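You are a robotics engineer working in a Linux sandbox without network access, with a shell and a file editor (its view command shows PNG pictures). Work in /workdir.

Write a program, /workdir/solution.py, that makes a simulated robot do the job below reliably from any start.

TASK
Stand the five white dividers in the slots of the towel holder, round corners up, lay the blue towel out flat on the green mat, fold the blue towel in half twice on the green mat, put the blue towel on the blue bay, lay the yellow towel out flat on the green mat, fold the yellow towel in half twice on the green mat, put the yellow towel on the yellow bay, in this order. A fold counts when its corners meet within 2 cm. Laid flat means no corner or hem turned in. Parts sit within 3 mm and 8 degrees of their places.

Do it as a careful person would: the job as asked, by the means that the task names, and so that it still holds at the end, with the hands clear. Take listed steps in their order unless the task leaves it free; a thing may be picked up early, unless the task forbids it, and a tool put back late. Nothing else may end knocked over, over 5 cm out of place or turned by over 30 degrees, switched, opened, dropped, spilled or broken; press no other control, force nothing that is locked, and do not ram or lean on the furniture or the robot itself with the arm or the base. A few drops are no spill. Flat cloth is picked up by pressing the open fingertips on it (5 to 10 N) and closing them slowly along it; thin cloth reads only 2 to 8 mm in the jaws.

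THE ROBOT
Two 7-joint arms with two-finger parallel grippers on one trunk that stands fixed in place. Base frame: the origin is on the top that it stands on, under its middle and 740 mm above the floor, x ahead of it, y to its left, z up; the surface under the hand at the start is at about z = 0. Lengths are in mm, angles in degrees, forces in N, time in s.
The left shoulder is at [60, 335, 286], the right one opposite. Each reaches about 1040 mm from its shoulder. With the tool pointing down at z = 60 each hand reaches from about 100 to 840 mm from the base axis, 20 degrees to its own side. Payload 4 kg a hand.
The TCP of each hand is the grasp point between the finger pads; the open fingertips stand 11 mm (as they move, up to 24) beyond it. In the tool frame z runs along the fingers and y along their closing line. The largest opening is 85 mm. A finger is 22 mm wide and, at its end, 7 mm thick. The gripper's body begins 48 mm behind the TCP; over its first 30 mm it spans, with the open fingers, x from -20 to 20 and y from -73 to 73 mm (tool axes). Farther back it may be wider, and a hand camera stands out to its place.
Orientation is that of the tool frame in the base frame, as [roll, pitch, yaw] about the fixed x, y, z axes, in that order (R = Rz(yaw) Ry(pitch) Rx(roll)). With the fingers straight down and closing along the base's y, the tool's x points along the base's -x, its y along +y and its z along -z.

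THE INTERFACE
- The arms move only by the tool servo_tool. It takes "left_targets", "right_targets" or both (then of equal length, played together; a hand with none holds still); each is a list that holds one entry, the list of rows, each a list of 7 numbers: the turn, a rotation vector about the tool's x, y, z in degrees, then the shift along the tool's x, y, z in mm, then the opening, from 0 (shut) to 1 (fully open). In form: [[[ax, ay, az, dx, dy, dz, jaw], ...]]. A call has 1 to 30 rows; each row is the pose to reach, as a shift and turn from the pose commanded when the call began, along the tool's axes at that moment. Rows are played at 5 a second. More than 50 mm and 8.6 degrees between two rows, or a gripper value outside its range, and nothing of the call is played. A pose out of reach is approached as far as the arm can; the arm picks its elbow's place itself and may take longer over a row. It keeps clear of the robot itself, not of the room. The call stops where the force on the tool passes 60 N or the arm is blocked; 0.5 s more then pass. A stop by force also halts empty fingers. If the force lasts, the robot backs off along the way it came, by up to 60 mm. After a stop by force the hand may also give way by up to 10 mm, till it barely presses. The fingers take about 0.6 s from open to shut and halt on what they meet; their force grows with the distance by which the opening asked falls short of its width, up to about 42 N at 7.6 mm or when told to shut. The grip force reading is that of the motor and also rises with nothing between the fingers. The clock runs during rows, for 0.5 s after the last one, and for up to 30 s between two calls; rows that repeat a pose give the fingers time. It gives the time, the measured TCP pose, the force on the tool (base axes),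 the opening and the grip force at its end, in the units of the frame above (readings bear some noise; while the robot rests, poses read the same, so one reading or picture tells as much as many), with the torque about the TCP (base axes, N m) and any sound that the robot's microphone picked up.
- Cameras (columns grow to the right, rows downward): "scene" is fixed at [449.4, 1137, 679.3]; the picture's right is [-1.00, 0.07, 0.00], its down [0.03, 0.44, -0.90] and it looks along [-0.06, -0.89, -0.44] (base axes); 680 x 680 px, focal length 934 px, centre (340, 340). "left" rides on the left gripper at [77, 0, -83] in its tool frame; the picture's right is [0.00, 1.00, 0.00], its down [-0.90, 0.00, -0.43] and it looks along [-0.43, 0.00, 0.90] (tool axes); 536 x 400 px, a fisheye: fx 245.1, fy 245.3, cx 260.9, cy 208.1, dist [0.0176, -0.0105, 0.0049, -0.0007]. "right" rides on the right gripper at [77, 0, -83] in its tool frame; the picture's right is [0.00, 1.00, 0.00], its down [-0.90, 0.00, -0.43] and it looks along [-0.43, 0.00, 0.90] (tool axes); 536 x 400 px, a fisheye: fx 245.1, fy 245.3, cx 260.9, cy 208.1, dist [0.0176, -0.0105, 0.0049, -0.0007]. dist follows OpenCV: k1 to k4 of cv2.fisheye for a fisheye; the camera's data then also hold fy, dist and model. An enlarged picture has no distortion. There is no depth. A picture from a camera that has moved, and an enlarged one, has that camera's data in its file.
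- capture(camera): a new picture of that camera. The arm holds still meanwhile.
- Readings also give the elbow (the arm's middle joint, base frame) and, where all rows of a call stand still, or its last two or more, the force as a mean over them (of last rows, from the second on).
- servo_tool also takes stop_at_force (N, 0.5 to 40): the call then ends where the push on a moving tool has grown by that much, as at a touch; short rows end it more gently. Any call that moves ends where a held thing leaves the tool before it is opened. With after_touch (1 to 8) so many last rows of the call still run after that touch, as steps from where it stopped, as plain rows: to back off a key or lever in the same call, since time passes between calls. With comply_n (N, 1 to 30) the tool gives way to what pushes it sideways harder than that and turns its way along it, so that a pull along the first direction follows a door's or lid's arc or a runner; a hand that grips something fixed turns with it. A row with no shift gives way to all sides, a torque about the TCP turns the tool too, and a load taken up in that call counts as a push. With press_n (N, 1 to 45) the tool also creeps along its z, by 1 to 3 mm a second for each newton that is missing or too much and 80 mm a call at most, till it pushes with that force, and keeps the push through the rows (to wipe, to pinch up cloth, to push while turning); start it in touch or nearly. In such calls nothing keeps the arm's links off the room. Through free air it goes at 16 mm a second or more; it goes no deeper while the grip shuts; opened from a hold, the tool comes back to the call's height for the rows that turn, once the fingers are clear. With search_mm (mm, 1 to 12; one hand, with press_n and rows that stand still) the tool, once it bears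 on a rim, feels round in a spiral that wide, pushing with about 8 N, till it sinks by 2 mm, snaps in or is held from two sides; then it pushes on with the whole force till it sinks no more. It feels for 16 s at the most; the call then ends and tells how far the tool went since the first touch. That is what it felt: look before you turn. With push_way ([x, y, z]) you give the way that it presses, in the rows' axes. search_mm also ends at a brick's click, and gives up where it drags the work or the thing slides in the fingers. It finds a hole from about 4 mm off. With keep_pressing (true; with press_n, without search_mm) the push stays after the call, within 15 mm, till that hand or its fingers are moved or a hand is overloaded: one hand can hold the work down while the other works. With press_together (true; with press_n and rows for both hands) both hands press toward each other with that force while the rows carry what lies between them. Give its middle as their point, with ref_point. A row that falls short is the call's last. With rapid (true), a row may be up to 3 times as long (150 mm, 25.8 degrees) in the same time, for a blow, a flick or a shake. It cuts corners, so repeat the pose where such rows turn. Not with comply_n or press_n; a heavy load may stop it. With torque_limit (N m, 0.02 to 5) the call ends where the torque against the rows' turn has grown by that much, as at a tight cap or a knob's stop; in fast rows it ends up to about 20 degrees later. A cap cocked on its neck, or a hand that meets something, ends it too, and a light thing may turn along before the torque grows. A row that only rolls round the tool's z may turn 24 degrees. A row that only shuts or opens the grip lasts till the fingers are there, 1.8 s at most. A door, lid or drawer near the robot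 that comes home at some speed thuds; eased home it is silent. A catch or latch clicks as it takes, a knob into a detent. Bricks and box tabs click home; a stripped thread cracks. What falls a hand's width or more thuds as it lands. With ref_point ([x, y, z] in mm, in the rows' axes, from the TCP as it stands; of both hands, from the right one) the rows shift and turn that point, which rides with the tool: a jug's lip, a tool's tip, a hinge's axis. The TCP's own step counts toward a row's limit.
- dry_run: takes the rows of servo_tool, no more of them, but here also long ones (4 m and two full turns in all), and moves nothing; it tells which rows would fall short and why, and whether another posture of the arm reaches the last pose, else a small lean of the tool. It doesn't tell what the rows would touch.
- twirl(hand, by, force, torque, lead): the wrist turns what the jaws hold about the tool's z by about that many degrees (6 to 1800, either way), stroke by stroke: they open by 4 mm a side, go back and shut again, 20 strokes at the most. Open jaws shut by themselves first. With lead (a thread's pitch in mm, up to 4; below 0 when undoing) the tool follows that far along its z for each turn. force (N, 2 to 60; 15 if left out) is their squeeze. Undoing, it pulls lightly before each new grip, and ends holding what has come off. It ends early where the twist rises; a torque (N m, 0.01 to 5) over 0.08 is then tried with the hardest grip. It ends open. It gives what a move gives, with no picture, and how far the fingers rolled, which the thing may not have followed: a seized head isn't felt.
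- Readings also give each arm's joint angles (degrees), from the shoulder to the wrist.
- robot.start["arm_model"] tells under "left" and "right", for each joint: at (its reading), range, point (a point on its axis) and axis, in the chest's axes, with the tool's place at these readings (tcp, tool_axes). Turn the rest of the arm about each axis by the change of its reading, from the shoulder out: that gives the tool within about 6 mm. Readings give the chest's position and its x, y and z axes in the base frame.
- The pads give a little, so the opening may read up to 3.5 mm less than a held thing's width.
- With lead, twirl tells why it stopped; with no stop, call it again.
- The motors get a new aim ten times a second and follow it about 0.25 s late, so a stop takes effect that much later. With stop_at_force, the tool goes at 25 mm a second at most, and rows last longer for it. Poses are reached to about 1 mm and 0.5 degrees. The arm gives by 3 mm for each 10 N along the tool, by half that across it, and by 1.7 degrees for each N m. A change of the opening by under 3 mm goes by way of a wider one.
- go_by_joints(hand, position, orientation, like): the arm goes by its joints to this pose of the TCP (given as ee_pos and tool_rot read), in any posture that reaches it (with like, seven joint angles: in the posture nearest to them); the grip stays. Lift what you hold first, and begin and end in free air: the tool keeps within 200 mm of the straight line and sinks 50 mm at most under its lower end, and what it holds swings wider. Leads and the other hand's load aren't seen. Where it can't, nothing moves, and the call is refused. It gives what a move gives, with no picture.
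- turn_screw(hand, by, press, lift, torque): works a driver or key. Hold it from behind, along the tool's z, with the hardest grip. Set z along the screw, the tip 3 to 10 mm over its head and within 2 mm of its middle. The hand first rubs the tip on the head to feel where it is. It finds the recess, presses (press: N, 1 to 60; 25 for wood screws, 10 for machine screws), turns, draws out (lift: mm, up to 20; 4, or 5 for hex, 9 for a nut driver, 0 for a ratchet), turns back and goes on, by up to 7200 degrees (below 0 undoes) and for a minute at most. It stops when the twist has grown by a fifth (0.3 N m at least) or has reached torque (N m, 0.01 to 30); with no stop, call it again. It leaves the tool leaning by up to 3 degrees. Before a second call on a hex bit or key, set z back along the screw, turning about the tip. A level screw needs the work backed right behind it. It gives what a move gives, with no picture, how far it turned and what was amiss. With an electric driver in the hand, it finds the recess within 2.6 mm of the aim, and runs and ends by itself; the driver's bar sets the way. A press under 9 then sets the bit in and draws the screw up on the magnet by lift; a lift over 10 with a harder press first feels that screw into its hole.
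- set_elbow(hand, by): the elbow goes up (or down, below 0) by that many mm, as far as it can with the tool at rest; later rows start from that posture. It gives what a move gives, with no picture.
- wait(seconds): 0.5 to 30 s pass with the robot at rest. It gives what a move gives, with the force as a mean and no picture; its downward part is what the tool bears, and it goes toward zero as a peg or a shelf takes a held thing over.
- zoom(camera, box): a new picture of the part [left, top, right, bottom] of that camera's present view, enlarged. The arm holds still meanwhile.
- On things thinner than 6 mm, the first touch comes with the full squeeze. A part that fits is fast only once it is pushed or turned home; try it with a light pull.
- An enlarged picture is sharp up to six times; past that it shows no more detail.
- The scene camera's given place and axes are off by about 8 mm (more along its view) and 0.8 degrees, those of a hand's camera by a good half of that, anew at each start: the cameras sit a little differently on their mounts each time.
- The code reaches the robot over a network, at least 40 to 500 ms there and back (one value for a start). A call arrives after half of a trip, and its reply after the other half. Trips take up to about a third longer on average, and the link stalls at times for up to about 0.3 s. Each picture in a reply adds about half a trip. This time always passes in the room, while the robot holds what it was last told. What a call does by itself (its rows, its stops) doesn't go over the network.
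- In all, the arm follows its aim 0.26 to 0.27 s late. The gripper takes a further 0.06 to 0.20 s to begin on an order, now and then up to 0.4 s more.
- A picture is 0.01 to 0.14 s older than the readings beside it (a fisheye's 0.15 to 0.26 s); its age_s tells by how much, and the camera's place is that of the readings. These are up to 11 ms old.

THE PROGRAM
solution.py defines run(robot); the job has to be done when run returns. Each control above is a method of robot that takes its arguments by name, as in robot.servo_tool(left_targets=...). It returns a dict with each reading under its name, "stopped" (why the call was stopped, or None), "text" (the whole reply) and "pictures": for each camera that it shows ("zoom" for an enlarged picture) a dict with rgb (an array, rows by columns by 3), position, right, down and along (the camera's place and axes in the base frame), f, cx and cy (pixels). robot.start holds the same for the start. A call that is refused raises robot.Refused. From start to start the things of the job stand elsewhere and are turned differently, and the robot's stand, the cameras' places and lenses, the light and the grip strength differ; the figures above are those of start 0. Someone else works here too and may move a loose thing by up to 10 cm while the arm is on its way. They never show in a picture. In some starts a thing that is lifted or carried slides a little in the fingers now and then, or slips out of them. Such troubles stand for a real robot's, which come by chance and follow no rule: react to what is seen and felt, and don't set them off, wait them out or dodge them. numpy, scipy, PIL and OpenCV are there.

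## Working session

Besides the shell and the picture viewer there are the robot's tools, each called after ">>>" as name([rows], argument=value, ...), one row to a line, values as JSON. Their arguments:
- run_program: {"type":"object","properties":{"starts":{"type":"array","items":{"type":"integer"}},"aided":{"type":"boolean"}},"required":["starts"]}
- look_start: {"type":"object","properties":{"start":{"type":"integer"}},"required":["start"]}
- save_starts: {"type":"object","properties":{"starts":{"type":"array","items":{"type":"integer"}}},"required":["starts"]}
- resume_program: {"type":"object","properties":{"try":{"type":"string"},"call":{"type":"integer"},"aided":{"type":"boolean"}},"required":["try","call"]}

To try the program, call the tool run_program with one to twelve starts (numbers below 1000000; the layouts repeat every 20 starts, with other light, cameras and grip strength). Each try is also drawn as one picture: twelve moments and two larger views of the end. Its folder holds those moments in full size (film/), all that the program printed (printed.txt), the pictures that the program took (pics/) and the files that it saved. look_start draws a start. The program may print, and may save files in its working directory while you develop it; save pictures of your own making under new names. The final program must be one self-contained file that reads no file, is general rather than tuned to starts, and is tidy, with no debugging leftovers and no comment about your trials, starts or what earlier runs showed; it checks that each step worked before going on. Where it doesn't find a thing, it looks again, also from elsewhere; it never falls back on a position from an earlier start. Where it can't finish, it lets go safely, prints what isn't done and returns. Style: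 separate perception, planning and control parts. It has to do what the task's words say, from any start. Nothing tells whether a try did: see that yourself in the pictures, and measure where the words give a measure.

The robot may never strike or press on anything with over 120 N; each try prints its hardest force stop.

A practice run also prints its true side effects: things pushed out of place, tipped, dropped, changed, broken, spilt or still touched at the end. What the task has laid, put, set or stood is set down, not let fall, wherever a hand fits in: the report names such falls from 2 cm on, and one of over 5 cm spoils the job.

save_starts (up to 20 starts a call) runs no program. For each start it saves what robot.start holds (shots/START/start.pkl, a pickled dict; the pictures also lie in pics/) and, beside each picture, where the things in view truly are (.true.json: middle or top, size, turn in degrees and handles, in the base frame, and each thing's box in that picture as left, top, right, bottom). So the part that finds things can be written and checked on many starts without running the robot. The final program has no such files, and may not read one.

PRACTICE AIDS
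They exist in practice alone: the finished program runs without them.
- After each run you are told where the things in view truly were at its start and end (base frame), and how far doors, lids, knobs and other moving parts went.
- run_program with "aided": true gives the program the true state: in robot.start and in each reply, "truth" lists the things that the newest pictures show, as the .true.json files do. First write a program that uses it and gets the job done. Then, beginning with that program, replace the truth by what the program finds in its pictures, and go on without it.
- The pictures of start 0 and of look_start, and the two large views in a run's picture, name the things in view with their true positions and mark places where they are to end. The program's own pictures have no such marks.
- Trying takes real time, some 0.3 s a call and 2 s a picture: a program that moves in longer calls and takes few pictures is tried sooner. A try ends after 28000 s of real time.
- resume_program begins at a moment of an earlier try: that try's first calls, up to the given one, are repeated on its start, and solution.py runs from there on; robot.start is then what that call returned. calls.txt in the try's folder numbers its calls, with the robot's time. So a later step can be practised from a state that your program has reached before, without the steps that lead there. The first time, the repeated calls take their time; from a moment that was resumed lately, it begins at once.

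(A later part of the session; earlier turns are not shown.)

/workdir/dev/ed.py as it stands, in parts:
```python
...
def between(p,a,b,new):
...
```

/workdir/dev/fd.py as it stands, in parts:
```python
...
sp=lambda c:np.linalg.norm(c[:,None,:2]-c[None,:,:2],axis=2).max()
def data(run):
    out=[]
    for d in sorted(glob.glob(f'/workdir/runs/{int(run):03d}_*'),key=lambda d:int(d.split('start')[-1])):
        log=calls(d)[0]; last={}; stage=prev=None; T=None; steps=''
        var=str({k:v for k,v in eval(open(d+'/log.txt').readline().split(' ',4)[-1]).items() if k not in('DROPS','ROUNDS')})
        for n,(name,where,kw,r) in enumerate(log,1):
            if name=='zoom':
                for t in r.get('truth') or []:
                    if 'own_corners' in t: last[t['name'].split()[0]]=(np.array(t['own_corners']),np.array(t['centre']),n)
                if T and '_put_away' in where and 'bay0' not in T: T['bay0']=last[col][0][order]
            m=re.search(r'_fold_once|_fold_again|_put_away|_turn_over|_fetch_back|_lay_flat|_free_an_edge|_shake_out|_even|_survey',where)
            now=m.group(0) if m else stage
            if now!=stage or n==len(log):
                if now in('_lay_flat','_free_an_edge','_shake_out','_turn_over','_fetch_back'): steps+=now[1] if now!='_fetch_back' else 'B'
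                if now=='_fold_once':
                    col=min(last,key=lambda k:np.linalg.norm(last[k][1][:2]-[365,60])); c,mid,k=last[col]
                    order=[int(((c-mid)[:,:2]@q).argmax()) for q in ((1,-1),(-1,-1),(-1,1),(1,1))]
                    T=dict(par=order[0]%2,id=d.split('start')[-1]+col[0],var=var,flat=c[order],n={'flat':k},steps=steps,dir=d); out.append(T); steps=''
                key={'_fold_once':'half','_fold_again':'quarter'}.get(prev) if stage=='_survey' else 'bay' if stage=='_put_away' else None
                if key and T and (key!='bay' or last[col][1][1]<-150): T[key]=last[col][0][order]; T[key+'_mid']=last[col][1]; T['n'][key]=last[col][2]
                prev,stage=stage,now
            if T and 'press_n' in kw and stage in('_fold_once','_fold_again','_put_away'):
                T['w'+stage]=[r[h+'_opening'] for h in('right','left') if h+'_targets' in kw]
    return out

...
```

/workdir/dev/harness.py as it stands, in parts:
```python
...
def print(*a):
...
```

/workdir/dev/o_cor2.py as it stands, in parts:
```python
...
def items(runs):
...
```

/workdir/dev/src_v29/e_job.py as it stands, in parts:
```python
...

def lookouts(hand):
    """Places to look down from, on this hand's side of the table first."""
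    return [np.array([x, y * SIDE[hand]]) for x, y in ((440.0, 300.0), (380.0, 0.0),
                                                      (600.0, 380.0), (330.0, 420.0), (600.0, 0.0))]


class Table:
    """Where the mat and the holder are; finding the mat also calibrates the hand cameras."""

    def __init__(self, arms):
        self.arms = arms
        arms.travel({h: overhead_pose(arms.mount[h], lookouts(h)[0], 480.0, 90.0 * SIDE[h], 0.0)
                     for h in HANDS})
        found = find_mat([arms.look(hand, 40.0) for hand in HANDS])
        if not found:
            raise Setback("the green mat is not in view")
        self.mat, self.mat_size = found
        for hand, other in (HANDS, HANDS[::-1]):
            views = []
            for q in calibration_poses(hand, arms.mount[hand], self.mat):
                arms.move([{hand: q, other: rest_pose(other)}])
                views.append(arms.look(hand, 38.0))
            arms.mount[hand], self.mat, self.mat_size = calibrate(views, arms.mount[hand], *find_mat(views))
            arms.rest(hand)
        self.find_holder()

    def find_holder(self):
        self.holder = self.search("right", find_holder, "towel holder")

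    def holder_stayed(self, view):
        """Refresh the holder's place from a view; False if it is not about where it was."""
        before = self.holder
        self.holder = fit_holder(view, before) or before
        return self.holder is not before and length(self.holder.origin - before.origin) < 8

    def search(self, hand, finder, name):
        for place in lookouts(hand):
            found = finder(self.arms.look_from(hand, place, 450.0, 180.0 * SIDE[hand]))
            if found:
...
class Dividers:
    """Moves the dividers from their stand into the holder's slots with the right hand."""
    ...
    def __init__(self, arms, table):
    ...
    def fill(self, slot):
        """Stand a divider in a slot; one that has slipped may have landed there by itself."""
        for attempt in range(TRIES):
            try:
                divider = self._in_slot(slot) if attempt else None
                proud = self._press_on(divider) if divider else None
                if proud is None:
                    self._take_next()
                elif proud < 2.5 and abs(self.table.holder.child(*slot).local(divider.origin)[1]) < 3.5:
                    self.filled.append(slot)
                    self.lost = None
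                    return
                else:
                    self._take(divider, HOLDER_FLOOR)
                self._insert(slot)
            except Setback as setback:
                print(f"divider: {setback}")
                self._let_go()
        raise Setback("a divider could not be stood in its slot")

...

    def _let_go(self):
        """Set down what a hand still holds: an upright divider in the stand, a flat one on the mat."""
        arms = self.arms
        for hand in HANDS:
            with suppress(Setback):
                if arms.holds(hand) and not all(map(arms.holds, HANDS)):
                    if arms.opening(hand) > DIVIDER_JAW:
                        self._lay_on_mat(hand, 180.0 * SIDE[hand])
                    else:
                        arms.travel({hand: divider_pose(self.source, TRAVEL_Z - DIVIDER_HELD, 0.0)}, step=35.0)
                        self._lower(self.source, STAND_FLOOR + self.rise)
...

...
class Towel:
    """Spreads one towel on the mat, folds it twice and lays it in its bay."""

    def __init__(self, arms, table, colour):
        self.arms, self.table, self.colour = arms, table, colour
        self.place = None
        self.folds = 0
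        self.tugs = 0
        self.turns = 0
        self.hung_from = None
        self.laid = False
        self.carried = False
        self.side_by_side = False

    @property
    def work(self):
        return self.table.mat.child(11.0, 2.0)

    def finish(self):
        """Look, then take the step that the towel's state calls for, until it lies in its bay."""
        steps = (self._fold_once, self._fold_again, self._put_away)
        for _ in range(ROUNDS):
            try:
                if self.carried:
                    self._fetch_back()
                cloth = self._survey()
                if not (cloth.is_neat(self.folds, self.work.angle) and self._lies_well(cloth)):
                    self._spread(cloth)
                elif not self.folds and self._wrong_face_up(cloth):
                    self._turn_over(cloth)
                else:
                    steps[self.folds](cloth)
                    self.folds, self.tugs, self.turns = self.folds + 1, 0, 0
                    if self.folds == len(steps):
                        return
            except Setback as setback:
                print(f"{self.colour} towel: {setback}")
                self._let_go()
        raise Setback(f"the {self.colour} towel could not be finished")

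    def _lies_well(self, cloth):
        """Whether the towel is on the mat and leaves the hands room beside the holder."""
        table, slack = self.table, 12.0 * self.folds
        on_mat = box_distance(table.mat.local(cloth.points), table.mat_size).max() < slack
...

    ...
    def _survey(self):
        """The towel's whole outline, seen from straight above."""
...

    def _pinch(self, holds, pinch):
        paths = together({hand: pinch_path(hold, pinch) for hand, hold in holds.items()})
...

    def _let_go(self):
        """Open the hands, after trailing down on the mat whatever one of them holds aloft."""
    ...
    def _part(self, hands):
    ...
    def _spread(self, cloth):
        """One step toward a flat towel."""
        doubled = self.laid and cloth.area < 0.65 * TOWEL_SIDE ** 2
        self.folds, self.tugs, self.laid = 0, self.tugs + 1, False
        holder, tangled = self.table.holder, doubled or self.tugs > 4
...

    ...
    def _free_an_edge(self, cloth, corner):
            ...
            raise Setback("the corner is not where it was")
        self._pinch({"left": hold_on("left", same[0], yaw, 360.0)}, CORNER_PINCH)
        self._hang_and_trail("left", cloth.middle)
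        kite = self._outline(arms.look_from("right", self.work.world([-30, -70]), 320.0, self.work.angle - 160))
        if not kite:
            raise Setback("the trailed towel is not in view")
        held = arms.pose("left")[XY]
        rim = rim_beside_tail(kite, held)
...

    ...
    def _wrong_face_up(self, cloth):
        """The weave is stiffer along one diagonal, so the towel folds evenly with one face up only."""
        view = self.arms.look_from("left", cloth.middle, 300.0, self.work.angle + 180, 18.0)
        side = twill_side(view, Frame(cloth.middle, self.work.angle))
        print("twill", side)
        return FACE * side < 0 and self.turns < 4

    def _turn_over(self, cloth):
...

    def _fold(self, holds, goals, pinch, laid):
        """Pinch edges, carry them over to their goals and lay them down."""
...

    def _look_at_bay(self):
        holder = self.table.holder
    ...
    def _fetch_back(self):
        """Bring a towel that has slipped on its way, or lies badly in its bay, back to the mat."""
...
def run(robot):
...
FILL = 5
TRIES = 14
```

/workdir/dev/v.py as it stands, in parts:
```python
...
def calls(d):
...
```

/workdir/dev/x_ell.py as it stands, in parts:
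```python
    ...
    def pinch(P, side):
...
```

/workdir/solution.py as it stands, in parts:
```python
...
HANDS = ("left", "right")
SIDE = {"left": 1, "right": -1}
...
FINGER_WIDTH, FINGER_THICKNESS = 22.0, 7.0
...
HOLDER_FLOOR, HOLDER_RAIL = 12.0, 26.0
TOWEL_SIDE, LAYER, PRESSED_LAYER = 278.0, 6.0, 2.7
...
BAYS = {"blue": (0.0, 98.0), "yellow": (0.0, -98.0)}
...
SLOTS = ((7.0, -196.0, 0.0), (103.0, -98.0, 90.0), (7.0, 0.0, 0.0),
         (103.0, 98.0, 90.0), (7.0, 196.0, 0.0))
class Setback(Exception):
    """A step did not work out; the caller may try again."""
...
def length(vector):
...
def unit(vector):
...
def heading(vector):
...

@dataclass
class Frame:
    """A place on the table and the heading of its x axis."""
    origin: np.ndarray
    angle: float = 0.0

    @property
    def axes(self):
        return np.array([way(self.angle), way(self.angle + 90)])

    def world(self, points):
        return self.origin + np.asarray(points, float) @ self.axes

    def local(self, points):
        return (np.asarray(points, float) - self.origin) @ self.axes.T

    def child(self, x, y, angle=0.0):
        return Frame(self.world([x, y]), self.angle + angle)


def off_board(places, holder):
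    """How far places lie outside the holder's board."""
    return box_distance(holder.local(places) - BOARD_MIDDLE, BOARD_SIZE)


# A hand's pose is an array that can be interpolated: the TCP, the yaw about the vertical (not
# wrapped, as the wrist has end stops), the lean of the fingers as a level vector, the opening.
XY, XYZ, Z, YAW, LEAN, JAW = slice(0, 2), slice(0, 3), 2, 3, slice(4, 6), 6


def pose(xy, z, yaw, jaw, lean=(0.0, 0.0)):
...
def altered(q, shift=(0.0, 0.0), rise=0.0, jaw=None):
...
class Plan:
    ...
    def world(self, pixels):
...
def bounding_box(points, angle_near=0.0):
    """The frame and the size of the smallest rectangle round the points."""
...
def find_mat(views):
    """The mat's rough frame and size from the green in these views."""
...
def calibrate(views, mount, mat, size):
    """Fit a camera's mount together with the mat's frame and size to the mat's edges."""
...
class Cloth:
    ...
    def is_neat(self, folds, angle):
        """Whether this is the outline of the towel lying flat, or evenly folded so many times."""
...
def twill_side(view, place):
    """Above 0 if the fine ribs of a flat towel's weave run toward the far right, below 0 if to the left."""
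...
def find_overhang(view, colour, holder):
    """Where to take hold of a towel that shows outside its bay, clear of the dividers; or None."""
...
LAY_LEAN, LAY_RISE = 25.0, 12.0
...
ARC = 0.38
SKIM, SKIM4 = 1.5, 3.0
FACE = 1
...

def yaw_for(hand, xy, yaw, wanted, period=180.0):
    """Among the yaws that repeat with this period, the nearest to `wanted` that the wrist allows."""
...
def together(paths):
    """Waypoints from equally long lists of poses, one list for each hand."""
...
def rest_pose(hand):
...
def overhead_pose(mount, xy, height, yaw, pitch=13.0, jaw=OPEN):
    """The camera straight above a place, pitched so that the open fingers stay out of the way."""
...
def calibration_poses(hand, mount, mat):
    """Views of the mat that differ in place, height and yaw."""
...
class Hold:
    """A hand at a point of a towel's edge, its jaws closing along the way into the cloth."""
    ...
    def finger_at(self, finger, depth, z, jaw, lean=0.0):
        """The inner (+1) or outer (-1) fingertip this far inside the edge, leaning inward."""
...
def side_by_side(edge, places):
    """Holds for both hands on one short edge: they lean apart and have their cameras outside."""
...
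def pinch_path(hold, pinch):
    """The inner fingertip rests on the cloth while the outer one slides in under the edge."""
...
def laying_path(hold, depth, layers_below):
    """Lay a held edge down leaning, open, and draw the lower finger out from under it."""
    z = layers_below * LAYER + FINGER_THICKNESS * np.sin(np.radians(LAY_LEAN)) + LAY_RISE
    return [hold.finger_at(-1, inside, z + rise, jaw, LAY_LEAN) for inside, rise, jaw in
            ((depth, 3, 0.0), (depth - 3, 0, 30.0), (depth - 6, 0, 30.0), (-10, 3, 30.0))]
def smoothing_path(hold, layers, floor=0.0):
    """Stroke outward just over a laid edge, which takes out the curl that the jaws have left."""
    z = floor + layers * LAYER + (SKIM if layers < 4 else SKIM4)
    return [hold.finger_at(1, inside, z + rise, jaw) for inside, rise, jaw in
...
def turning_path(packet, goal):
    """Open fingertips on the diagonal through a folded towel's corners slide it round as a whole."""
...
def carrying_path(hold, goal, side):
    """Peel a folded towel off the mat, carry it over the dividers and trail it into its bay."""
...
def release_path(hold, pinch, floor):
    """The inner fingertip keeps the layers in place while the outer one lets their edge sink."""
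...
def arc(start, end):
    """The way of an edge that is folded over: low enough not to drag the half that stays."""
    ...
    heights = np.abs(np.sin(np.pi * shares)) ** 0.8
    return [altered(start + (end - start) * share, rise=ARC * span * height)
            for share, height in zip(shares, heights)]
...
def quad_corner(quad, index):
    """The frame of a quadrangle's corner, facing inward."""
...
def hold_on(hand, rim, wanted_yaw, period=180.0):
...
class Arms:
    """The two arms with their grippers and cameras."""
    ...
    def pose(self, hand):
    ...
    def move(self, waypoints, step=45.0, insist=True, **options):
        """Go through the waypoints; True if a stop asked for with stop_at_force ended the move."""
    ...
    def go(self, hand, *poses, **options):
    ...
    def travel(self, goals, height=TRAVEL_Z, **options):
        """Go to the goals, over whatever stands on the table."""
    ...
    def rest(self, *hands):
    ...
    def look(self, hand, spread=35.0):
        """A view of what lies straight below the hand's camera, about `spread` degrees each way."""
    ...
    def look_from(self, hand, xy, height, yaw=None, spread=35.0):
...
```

```bash
cd /workdir && cat dev/harness.py dev/util.py | head -80; cat > dev/o_s.py <<'E'
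import sys; sys.path.insert(0,'/workdir/dev')
import fd
from off import *
I=lambda a:' '.join(','.join(str(int(round(x))) for x in r) for r in np.atleast_2d(a))
for T in [T for T in fd.data(sys.argv[1]) if 'bay' in T]:
    log=calls(T['dir'])[0]; col={'b':'blue','y':'yellow'}[T['id'][-1]]
    def cs(n): return [np.array(t['own_corners']) for t in log[n-1][3].get('truth') or [] if t['name']==col+' towel']
    pk=[n for n in range(T['n']['half'],T['n']['bay']+1) if log[n-1][0]=='zoom' and 'peek' in log[n-1][1]]
    for p,k in zip(pk,('quarter','bay')):
        if not cs(p): continue
        a,b=cs(p)[0],cs(T['n'][k])[0]
        if np.abs(a-b).max()>2.5: print(T['id'],k,I(b-a),int(fd.sp(a)),'->',int(fd.sp(b)))
E
python3 dev/o_s.py 095
```

```text
# ======================= development harness (not part of the final program) ====================
import builtins, pickle, sys, time, traceback
np.set_printoptions(precision=1, suppress=True, linewidth=250, legacy="1.25")
_LOG = []
def _fmt(a):
    if isinstance(a, (float, np.floating)): return "%.1f" % a
    if isinstance(a, (list, tuple, np.ndarray)): return "[" + " ".join(_fmt(v) for v in a) + "]"
    if hasattr(a, "__dataclass_fields__"): return _fmt([getattr(a, k) for k in a.__dataclass_fields__])
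    return str(a)
def print(*a):
    with open("log.txt", "a") as f: builtins.print("#", len(_LOG), *map(_fmt, a), file=f)
class _Robot:
    def __init__(self, robot):
        self._r = robot; self.start = robot.start; self.Refused = robot.Refused; self.hook = self.fake = None
    def __getattr__(self, name):
        def call(**kw):
            st = [f.name for f in traceback.extract_stack()[:-1] if f.filename == traceback.extract_stack()[-1].filename]
            where = "/".join(n for n in st if n not in ("run", "move", "go", "_run", "<lambda>"))
            if self.hook: kw = self.hook(self._r, name, kw, where) or kw
            r = getattr(self._r, name)(**kw)
            if self.fake: r, self.fake = {**r, "stopped": self.fake}, None
            keep = {k: v for k, v in r.items() if k not in ("pictures", "text")}
            keep["pictures"] = {c: {k: v for k, v in p.items() if k != "rgb"} for c, p in r.get("pictures", {}).items()}
            extra = [l for l in r["text"].split("\n") if not l.startswith(("left_", "right_", "chest", "clock", "left joints", "right joints", "hardest", "stops so")) and "as much as was asked" not in l and "times;" not in l and l != "taken"]
            _LOG.append((name, where, kw, keep))
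            if extra: print("NOTE", where, extra)
            return r
        return call
_real_run = run
def run(robot):
    t0 = time.time()
    key = min(_STARTS, key=lambda k: np.linalg.norm(np.subtract(_STARTS[k], robot.start["left_ee_pos"] + robot.start["right_ee_pos"])))
    var = {**_VARIANTS.get("all", {}), **_VARIANTS.get(key, {})}
    print("variant", key, var); globals().update({k: Pinch(*v) if k.endswith('PINCH') else v for k, v in var.items()})
    wrapped = _Robot(robot)
    if var.get("DROPS"): _dropper(wrapped, var["DROPS"])
    try:
        globals().get("_custom_run", _real_run)(wrapped)
    except Exception:
        print("CRASH", traceback.format_exc())
    finally:
        print("real", time.time() - t0)
        pickle.dump((_LOG, {k: v for k, v in robot.start.items()}), open("calls.pk", "wb"))
def _corners(colour):
    for c in _LOG[::-1]:
        for t in c[3].get("truth") or []:
            if t["name"] == colour + " towel": return np.array(t["own_corners"]), np.array(t["centre"]), t["lies_open"]
def _i(a): return str(np.round(a).astype(int).tolist()).replace(" ", "")
def _spread(c): return int(max(length(a - b) for a in c[:, :2] for b in c[:, :2])), int(max(length(a - b) for a in c for b in c))
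def _peek(arms, hand, point, spread):
    arms.reading = arms.robot.wait(seconds=0.5)
    q, lens, mount = arms.pose(hand), arms.lens[hand], arms.mount[hand]
    d = unit(np.asarray(point) - q[XYZ] - tool_axes(q) @ mount.place) @ (tool_axes(q) @ mount.axes)
    off = np.arctan2(length(d[:2]), d[2])
    middle = [lens["cx"], lens["cy"]] + lens["f"] * off * unit(d[:2])
    size = np.array([536, 400]); half = min(lens["f"] * np.radians(spread), 200)
    middle = np.clip(middle, half, size - half)
    arms.robot.zoom(camera=hand, box=[int(round(e)) for e in (*(middle - half), *(middle + half))])
def _side(arms, hand, point, yaw, spread=22, z=75, back=70):
    arms.travel({hand: pose(np.array(point[:2]) - back * way(yaw), z, yaw, OPEN, 38 * way(yaw))}, height=130.0)
    _peek(arms, hand, point, spread)
def _rel(colour, turned=False):
    c, m, _ = _corners(colour); d = c - c[1]
    if turned: d = np.c_[-d[:, 1], d[:, 0], d[:, 2]] if STACK_WAY == 90 else d * [-1, -1, 1]
    return _i(d[[0, 3, 2]]), _spread(c), "z1", int(c[1, 2])
def _set(var): globals().update({k: Pinch(*v) if k.endswith("PINCH") else v for k, v in var.items()})
def _far(arms, y, spread=32, x=505):
    arms.travel({"left": pose([x + 55, y], 28, 180, OPEN, 20 * way(180))}, height=100.0)
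    _peek(arms, "left", [x, y, 10], spread)
42y quarter 0,0,-2 2,0,-6 1,1,-17 0,0,-3 19 -> 18
43b quarter 0,0,0 2,1,1 3,1,-1 1,0,0 14 -> 14
43y quarter 0,0,0 1,0,-3 0,1,-12 0,0,0 17 -> 16
43y bay -6,2,-8 -2,-1,-13 -4,1,-12 -3,1,-10 22 -> 21
44y quarter 1,0,-1 0,0,0 0,0,-1 1,-2,-7 18 -> 20
46b bay 0,0,0 -1,0,-4 -2,0,0 0,0,0 13 -> 13
49b bay -1,0,0 -1,0,-4 -4,2,-2 0,0,0 15 -> 18
51y quarter 1,-1,-11 0,-1,-6 0,0,-2 1,-1,-4 15 -> 15
```

```bash
cd /workdir && python3 - <<'E'
import sys,re; sys.path.insert(0,'dev'); from ed import *
# debug prints out
for f in (B,J):
    s=open(f).read()
    s=re.sub(r'\n +print\("(neat|seated|seat|feel|pinch|width|lying|across|handover|twill)".*','',s)
    open(f,'w').write(s)
between(C,'@dataclass\nclass Pinch','def yaw_for','''@dataclass
class Pinch:
    """How to take up an edge."""
    layers: int
    depth: float             # from the edge to the inner fingertip
    press: float
    lean: float              # of the fingers, at most
    least_opening: float     # with all layers between the jaws
    pressed: float = PRESSED_LAYER


CORNER_PINCH = Pinch(1, 42.0, 8.0, 5.0, 1.0)
STIFF_PINCH = Pinch(1, 56.0, 8.0, 5.0, 1.0)
END_PINCH = Pinch(2, 46.0, 8.0, 10.0, 4.5)
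STACK_PINCH = Pinch(4, 62.0, 12.0, 17.0, 6.0, 3.2)

# A laid edge springs back a little, and the outer layers of a fold have the longer way round it.
BEYOND = {"left": 4.0, "right": 14.0}   # first fold: how far beyond the far edge to aim
FOLD_SHIFT = 7.0                        # first fold: how far to the right to aim
END_BIAS = 58.0                         # second fold: from the open side to the pinch
END_AHEAD = 6.0                         # second fold: how far toward the open side to aim
END_LAID = 35.0                         # second fold: from the edge below to the fingertips

STACK_HOLDS = {"left": 42.0, "right": -26.0}   # where the hands hold a folded towel's open side
APART = {"left": 19.0, "right": 13.0}          # and how far they lean away from each other
STACK_FRONT = (-74.0, 4.0)                     # the middle of that side in the towel's bay
TRAIL = (*[(-180, 310)] * 5, (-120, 245), (78, 72))   # x and z of hands that trail a towel down


''')
sub(C,'''    z = layers_below * LAYER + FINGER_THICKNESS * np.sin(np.radians(LAY_LEAN)) + LAY_RISE
    return [hold.finger_at(-1, inside, z + rise, jaw, LAY_LEAN) for''','''    z = layers_below * LAYER + 15.0
    return [hold.finger_at(-1, inside, z + rise, jaw, 25.0) for''',
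'(SKIM if layers < 4 else SKIM4)','0.75 * layers','rise=ARC * span','rise=0.38 * span')
sub(C,'floor + layers * LAYER + 0.75 * layers','floor + layers * (LAYER + 0.75)')
between(J,'    def __init__(self, arms):\n        self.arms = arms\n        arms.travel','    def find_holder(self)','''    def __init__(self, arms):
        self.arms = arms
        self.holder = None
        arms.travel({h: overhead_pose(arms.mount[h], lookouts(h)[0], 480.0, 90.0 * SIDE[h], 0.0)
                     for h in HANDS})
        self.mat, self.mat_size = find_mat([arms.look(h, 40.0) for h in HANDS]) or self._search_mat()
        for hand, other in (HANDS, HANDS[::-1]):
            try:
                self._calibrate(hand, other)
            except Setback as setback:
                print(f"mat: {setback}")
                self.mat, self.mat_size = self._search_mat()
                self._calibrate(hand, other)
        self.find_holder()

    def _search_mat(self):
        self.arms.rest("right")
        return self.search("left", lambda view: find_mat([view]), "green mat")

    def _calibrate(self, hand, other):
        arms, views = self.arms, []
        for q in calibration_poses(hand, arms.mount[hand], self.mat):
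            arms.move([{hand: q, other: rest_pose(other)}])
            views.append(arms.look(hand, 38.0))
        arms.rest(hand)
        rough = find_mat(views) or (self.mat, self.mat_size)
        arms.mount[hand], self.mat, self.mat_size = calibrate(views, arms.mount[hand], *rough)

''')
sub(J,'''        return self.search("left", lambda view: find_mat([view]), "green mat")
''','''        found = self.search("left", lambda view: find_mat([view]), "green mat")
        self.arms.rest("left")
        return found
''')
sub(J,'''def lookouts(hand):''','''DIVIDER_TRIES, TOWEL_STEPS = 14, 30


def lookouts(hand):''','range(TRIES)','range(DIVIDER_TRIES)')
between(J,'    def __init__(self, arms, table, colour):','    def _lies_well','''    def __init__(self, arms, table, colour):
        self.arms, self.table, self.colour = arms, table, colour
        self.place = None           # where to look for it
        self.stage = 0              # steps done since it lay flat
        self.lower = None           # its corners before the first fold
        self.tugs = self.turns = 0  # tries at spreading it and at turning it over
        self.hung_from = None       # where a hand last trailed it to
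        self.laid = self.carried = self.side_by_side = False

    @property
    def work(self):
        return self.table.mat.child(19.0, 2.0)

    @property
    def folds(self):
        return min(self.stage, 2)

    def finish(self):
        """Look, then take the step that the towel's state calls for, until it lies in its bay."""
        steps = (self._fold_once, self._fold_again, self._turn_round, self._put_away)
        for _ in range(TOWEL_STEPS):
            try:
                if self.carried:
                    self._fetch_back()
                cloth = self._survey()
                if not (cloth.is_neat(self.folds, self.work.angle) and self._lies_well(cloth)):
                    self._spread(cloth)
                elif not self.folds and self._wrong_face_up(cloth):
                    self._turn_over(cloth)
                else:
                    steps[self.stage](cloth)
                    self.stage, self.tugs, self.turns = self.stage + 1, 0, 0
                    if self.stage == len(steps):
                        return
            except Setback as setback:
                print(f"{self.colour} towel: {setback}")
                self._let_go()
        raise Setback(f"the {self.colour} towel could not be finished")

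''')
between(J,'    def _pinch(self, holds, pinch):','    def _let_go(self):\n        """Open the hands','''    def _pinch(self, holds, pinch, **own):
        """Take up edges, all with the same pinch unless a hand is given its own."""
        arms, pinches = self.arms, {hand: own.get(hand, pinch) for hand in holds}
        paths = together({h: pinch_path(holds[h], pinches[h]) for h in holds})
        arms.travel({hand: altered(q, rise=40) for hand, q in paths[0].items()}, height=130.0)
        arms.move(paths[:2], step=12.0)
        arms.move(paths, press_n=pinch.press)
        if min(map(arms.opening, holds)) < pinch.least_opening:
            arms.move(together({h: release_path(holds[h], pinches[h], 0.0) for h in holds}), step=5.0)
            raise Setback("the pinch missed a layer")

''')
sub(J,'self.folds, self.tugs, self.laid = 0,','self.stage, self.tugs, self.laid = 0,','        self.folds = 0\n        self.arms.rest("left")','        self.stage = 0\n        self.arms.rest("left")',
'''CORNER_PINCH)
        self._trail_flat()

    def _trail_flat(self):
        arms, work = self.arms, self.work
''','''CORNER_PINCH)
''',
'''        side = twill_side(view, Frame(cloth.middle, self.work.angle))
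        return FACE * side < 0 and self.turns < 4''','''        return self.turns < 4 and twill_side(view, Frame(cloth.middle, self.work.angle)) < 0''')
between(J,'    def _fold(self, holds','    def _look_at_bay','''    def _lay_over(self, ends):
        """Carry held edges over and lay them down along these paths."""
        arms = self.arms
        arms.move(together({h: arc(arms.pose(h), end[0]) for h, end in ends.items()}))
        arms.move(together(ends), step=7.0)

    def _fold_once(self, cloth):
        """Both hands carry the near corners over to the far ones; the left corner is the stiff one."""
        quad = self.lower = cloth.quad(self.work.angle)
        far = Frame(quad[1:3].mean(axis=0), heading(quad[2] - quad[1]) - 90)
        pinches, holds, goals = {"left": STIFF_PINCH, "right": CORNER_PINCH}, {}, {}
        for hand, near in (("left", 3), ("right", 0)):
            side = SIDE[hand]
            holds[hand] = hold_on(hand, quad_corner(quad, near), 45.0 * side)
            goal = far.child(BEYOND[hand], side * TOWEL_SIDE / 2 - FOLD_SHIFT, -135 * side)
            goals[hand] = hold_on(hand, goal, holds[hand].yaw + 90 * side)
        self._pinch(holds, CORNER_PINCH, **pinches)
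        self._lay_over({h: laying_path(goals[h], pinches[h].depth, 1) for h in HANDS})
        self.arms.move(together({h: smoothing_path(goals[h], 2) for h in HANDS}), step=8.0)
        self.place = (far.origin + cloth.middle) / 2

    def _fold_again(self, cloth):
        """The left hand carries the strip's left end over to the right end of its lower layer."""
        quad = cloth.quad(self.work.angle)
        self.place = (quad[0] + quad[1] + 2 * cloth.middle) / 4
        if length(quad[1:3] - self.lower[1:3]).max() < 30:
            quad = self.lower
        start = quad[2] + END_BIAS * unit(quad[3] - quad[2])
        end, corner = (quad[1] + run * unit(quad[0] - quad[1]) for run in (END_BIAS - END_AHEAD, 16.0))
        hold = hold_on("left", Frame(start, heading(end - start)), 180.0)
        self._pinch({"left": hold}, END_PINCH)
        self._lay_over({"left": laying_path(Hold(end, hold.inward + 180, hold.yaw), END_LAID, 2)})
        self.arms.go("left", *smoothing_path(Hold(corner, hold.inward + 180, hold.yaw), 4), step=8.0)

    def _turn_round(self, cloth):
        """Slide the folded towel round until its open side faces as the front of the holder does."""
        arms, packet = self.arms, bounding_box(cloth.points, self.work.angle)[0]
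        self.place = self.work.world([2.0, -50.0])
        path = turning_path(packet, Frame(self.place, self.table.holder.angle - 94.0))
        arms.travel({"left": altered(path[0], rise=30)}, height=60.0)
        arms.go("left", path[0], step=10.0)
        arms.go("left", *path, press_n=5.0)
        arms.go("left", altered(path[-1], rise=60), step=15.0)

    def _put_away(self, cloth):
        """Both hands carry the folded towel by all layers of its open side into its bay."""
        arms, table = self.arms, self.table
        arms.rest("left")
        if not table.holder_stayed(self._look_at_bay()):
            with suppress(Setback):
                table.find_holder()
        arms.rest("right")
        packet, size = bounding_box(cloth.points, table.holder.angle)
        front = table.holder.child(*BAYS[self.colour]).child(*STACK_FRONT)
        holds = side_by_side(packet.child(-size[0] / 2, 0.0), STACK_HOLDS)
        goals = side_by_side(front, STACK_HOLDS)
        self.side_by_side = True
        self._pinch(holds, STACK_PINCH)
        self.carried = True
        path = together({h: carrying_path(holds[h], goals[h], size[0]) for h in HANDS})
        arms.move(path[:5], step=20.0)
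        arms.move(path[5:], step=9.0)
        arms.move(together({h: release_path(goals[h], STACK_PINCH, HOLDER_FLOOR) for h in HANDS}), step=4.0)
        self._part(HANDS)
        arms.rest("left")
        path = smoothing_path(Hold(front.world([0.0, -52.0]), front.angle, goals["right"].yaw), 4, HOLDER_FLOOR)
        arms.travel({"right": altered(path[1], rise=60)})
        arms.go("right", *path[1:], step=8.0)
        if find_overhang(self._look_at_bay(), self.colour, table.holder) is not None:
            raise Setback("it does not lie within its bay")

''')
between(J,'def run(robot):',None,'''def run(robot):
    arms = Arms(robot)
    to_do = ["stand the dividers in the holder"]
    to_do += [f"fold the {colour} towel and put it on its bay" for colour in BAYS]
    try:
        table = Table(arms)
        dividers = Dividers(arms, table)
        for slot in SLOTS:
            dividers.fill(slot)
        to_do.pop(0)
        for colour in BAYS:
            Towel(arms, table, colour).finish()
            to_do.pop(0)
    except (Setback, robot.Refused) as reason:
        print(f"Stopping: {reason}. Not done: {'; '.join(to_do)}.")
    arms.rest(*HANDS)
''')
E
cat > dev/x_more.py <<'E'

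def _wrap(cls, name, after):
    f = getattr(cls, name)
    def _run(self, *a, **k):
        r = f(self, *a, **k); after(self, r, *a); return r
    setattr(cls, name, _run)
def _neat(c, r, folds, angle):
    _, size = bounding_box(c.points, angle); quad = c.quad(angle); wanted = TOWEL_SIDE / np.array([(1, 1), (2, 1), (2, 2)][folds])
    print("neat", folds, r, size - wanted, length(quad[:2] - quad[2:]) - length(wanted), c.area / wanted.prod() * 100)
def _peek(self, r, cloth):
    bay = self.table.holder.child(*BAYS[self.colour])
    self.arms.look_from("right", bay.world([-80.0, -45.0]), 270.0, bay.angle - 280, 23.0)
_wrap(Cloth, "is_neat", _neat); _wrap(Towel, "_put_away", _peek)
def _custom_run(robot):
    arms = Arms(robot); table = Table(arms); dividers = Dividers(arms, table)
    try:
        for slot in SLOTS[:FILL]: dividers.fill(slot)
        for colour in BAYS: Towel(arms, table, colour).finish()
        k = 0
        while len(_LOG) < LIMIT:
            globals()["TOWEL_STEPS"] = 9
            t = Towel(arms, table, list(BAYS)[(k + len(_LOG)) % 2]); t.carried = True; t.place = t.work.origin; t.finish(); k += 1
    except Setback as e:
        print("Stopping", e)
    arms.rest(*HANDS)
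E
python3 - <<'E'
s=open('/workdir/dev/fd.py').read()
s=s.replace("_fold_again|_put_away|","_fold_again|_put_away|_turn_round|").replace("'_fold_again':'quarter'}","'_fold_again':'quarter','_turn_round':'turned'}")
open('/workdir/dev/fd.py','w').write(s)
E
python3 dev/build.py '{"all":{"FILL":0,"LIMIT":320}}' dev/util.py dev/x_more.py && python3 -c "
import solution as s, ast, builtins
src=open('solution.py').read(); t=ast.parse(src)
names={n.id for n in ast.walk(t) if isinstance(n,ast.Name) and isinstance(n.ctx,ast.Load)}
bound={n.id for n in ast.walk(t) if isinstance(n,ast.Name) and not isinstance(n.ctx,ast.Load)}|{a.arg for a in ast.walk(t) if isinstance(a,ast.arg)}|set(dir(s))|set(dir(builtins))|{n.name for n in ast.walk(t) if isinstance(n,(ast.FunctionDef,ast.ExceptHandler))}
print(names-bound)"; awk 'length>110{print FILENAME": "FNR": "length}' src/*.py; diff <(grep -n "corner = side_by" -A3 dev/src_v29/e_job.py) /dev/null
```

```text
{'_dropper', 'FILL', 'STACK_WAY', 'LIMIT'}
src/b_perception.py: 447: 112
src/c_planning.py: 115: 112
src/e_job.py: 101: 116
src/e_job.py: 116: 113
src/e_job.py: 187: 113
src/e_job.py: 217: 120
src/e_job.py: 235: 111
src/e_job.py: 393: 111
src/e_job.py: 494: 112
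src/e_job.py: 623: 112
1,4d0
< 623:        corner = side_by_side(table.holder.child(*BAYS[self.colour]).child(-74.0, 0.0), {"left": 0.0, "right": -48.0})["right"]
< 624-        corner.pitch = 0.0
< 625-        path = smoothing_path(corner, 4, HOLDER_FLOOR)
< 626-        arms.travel({"right": altered(path[1], rise=60)})
```

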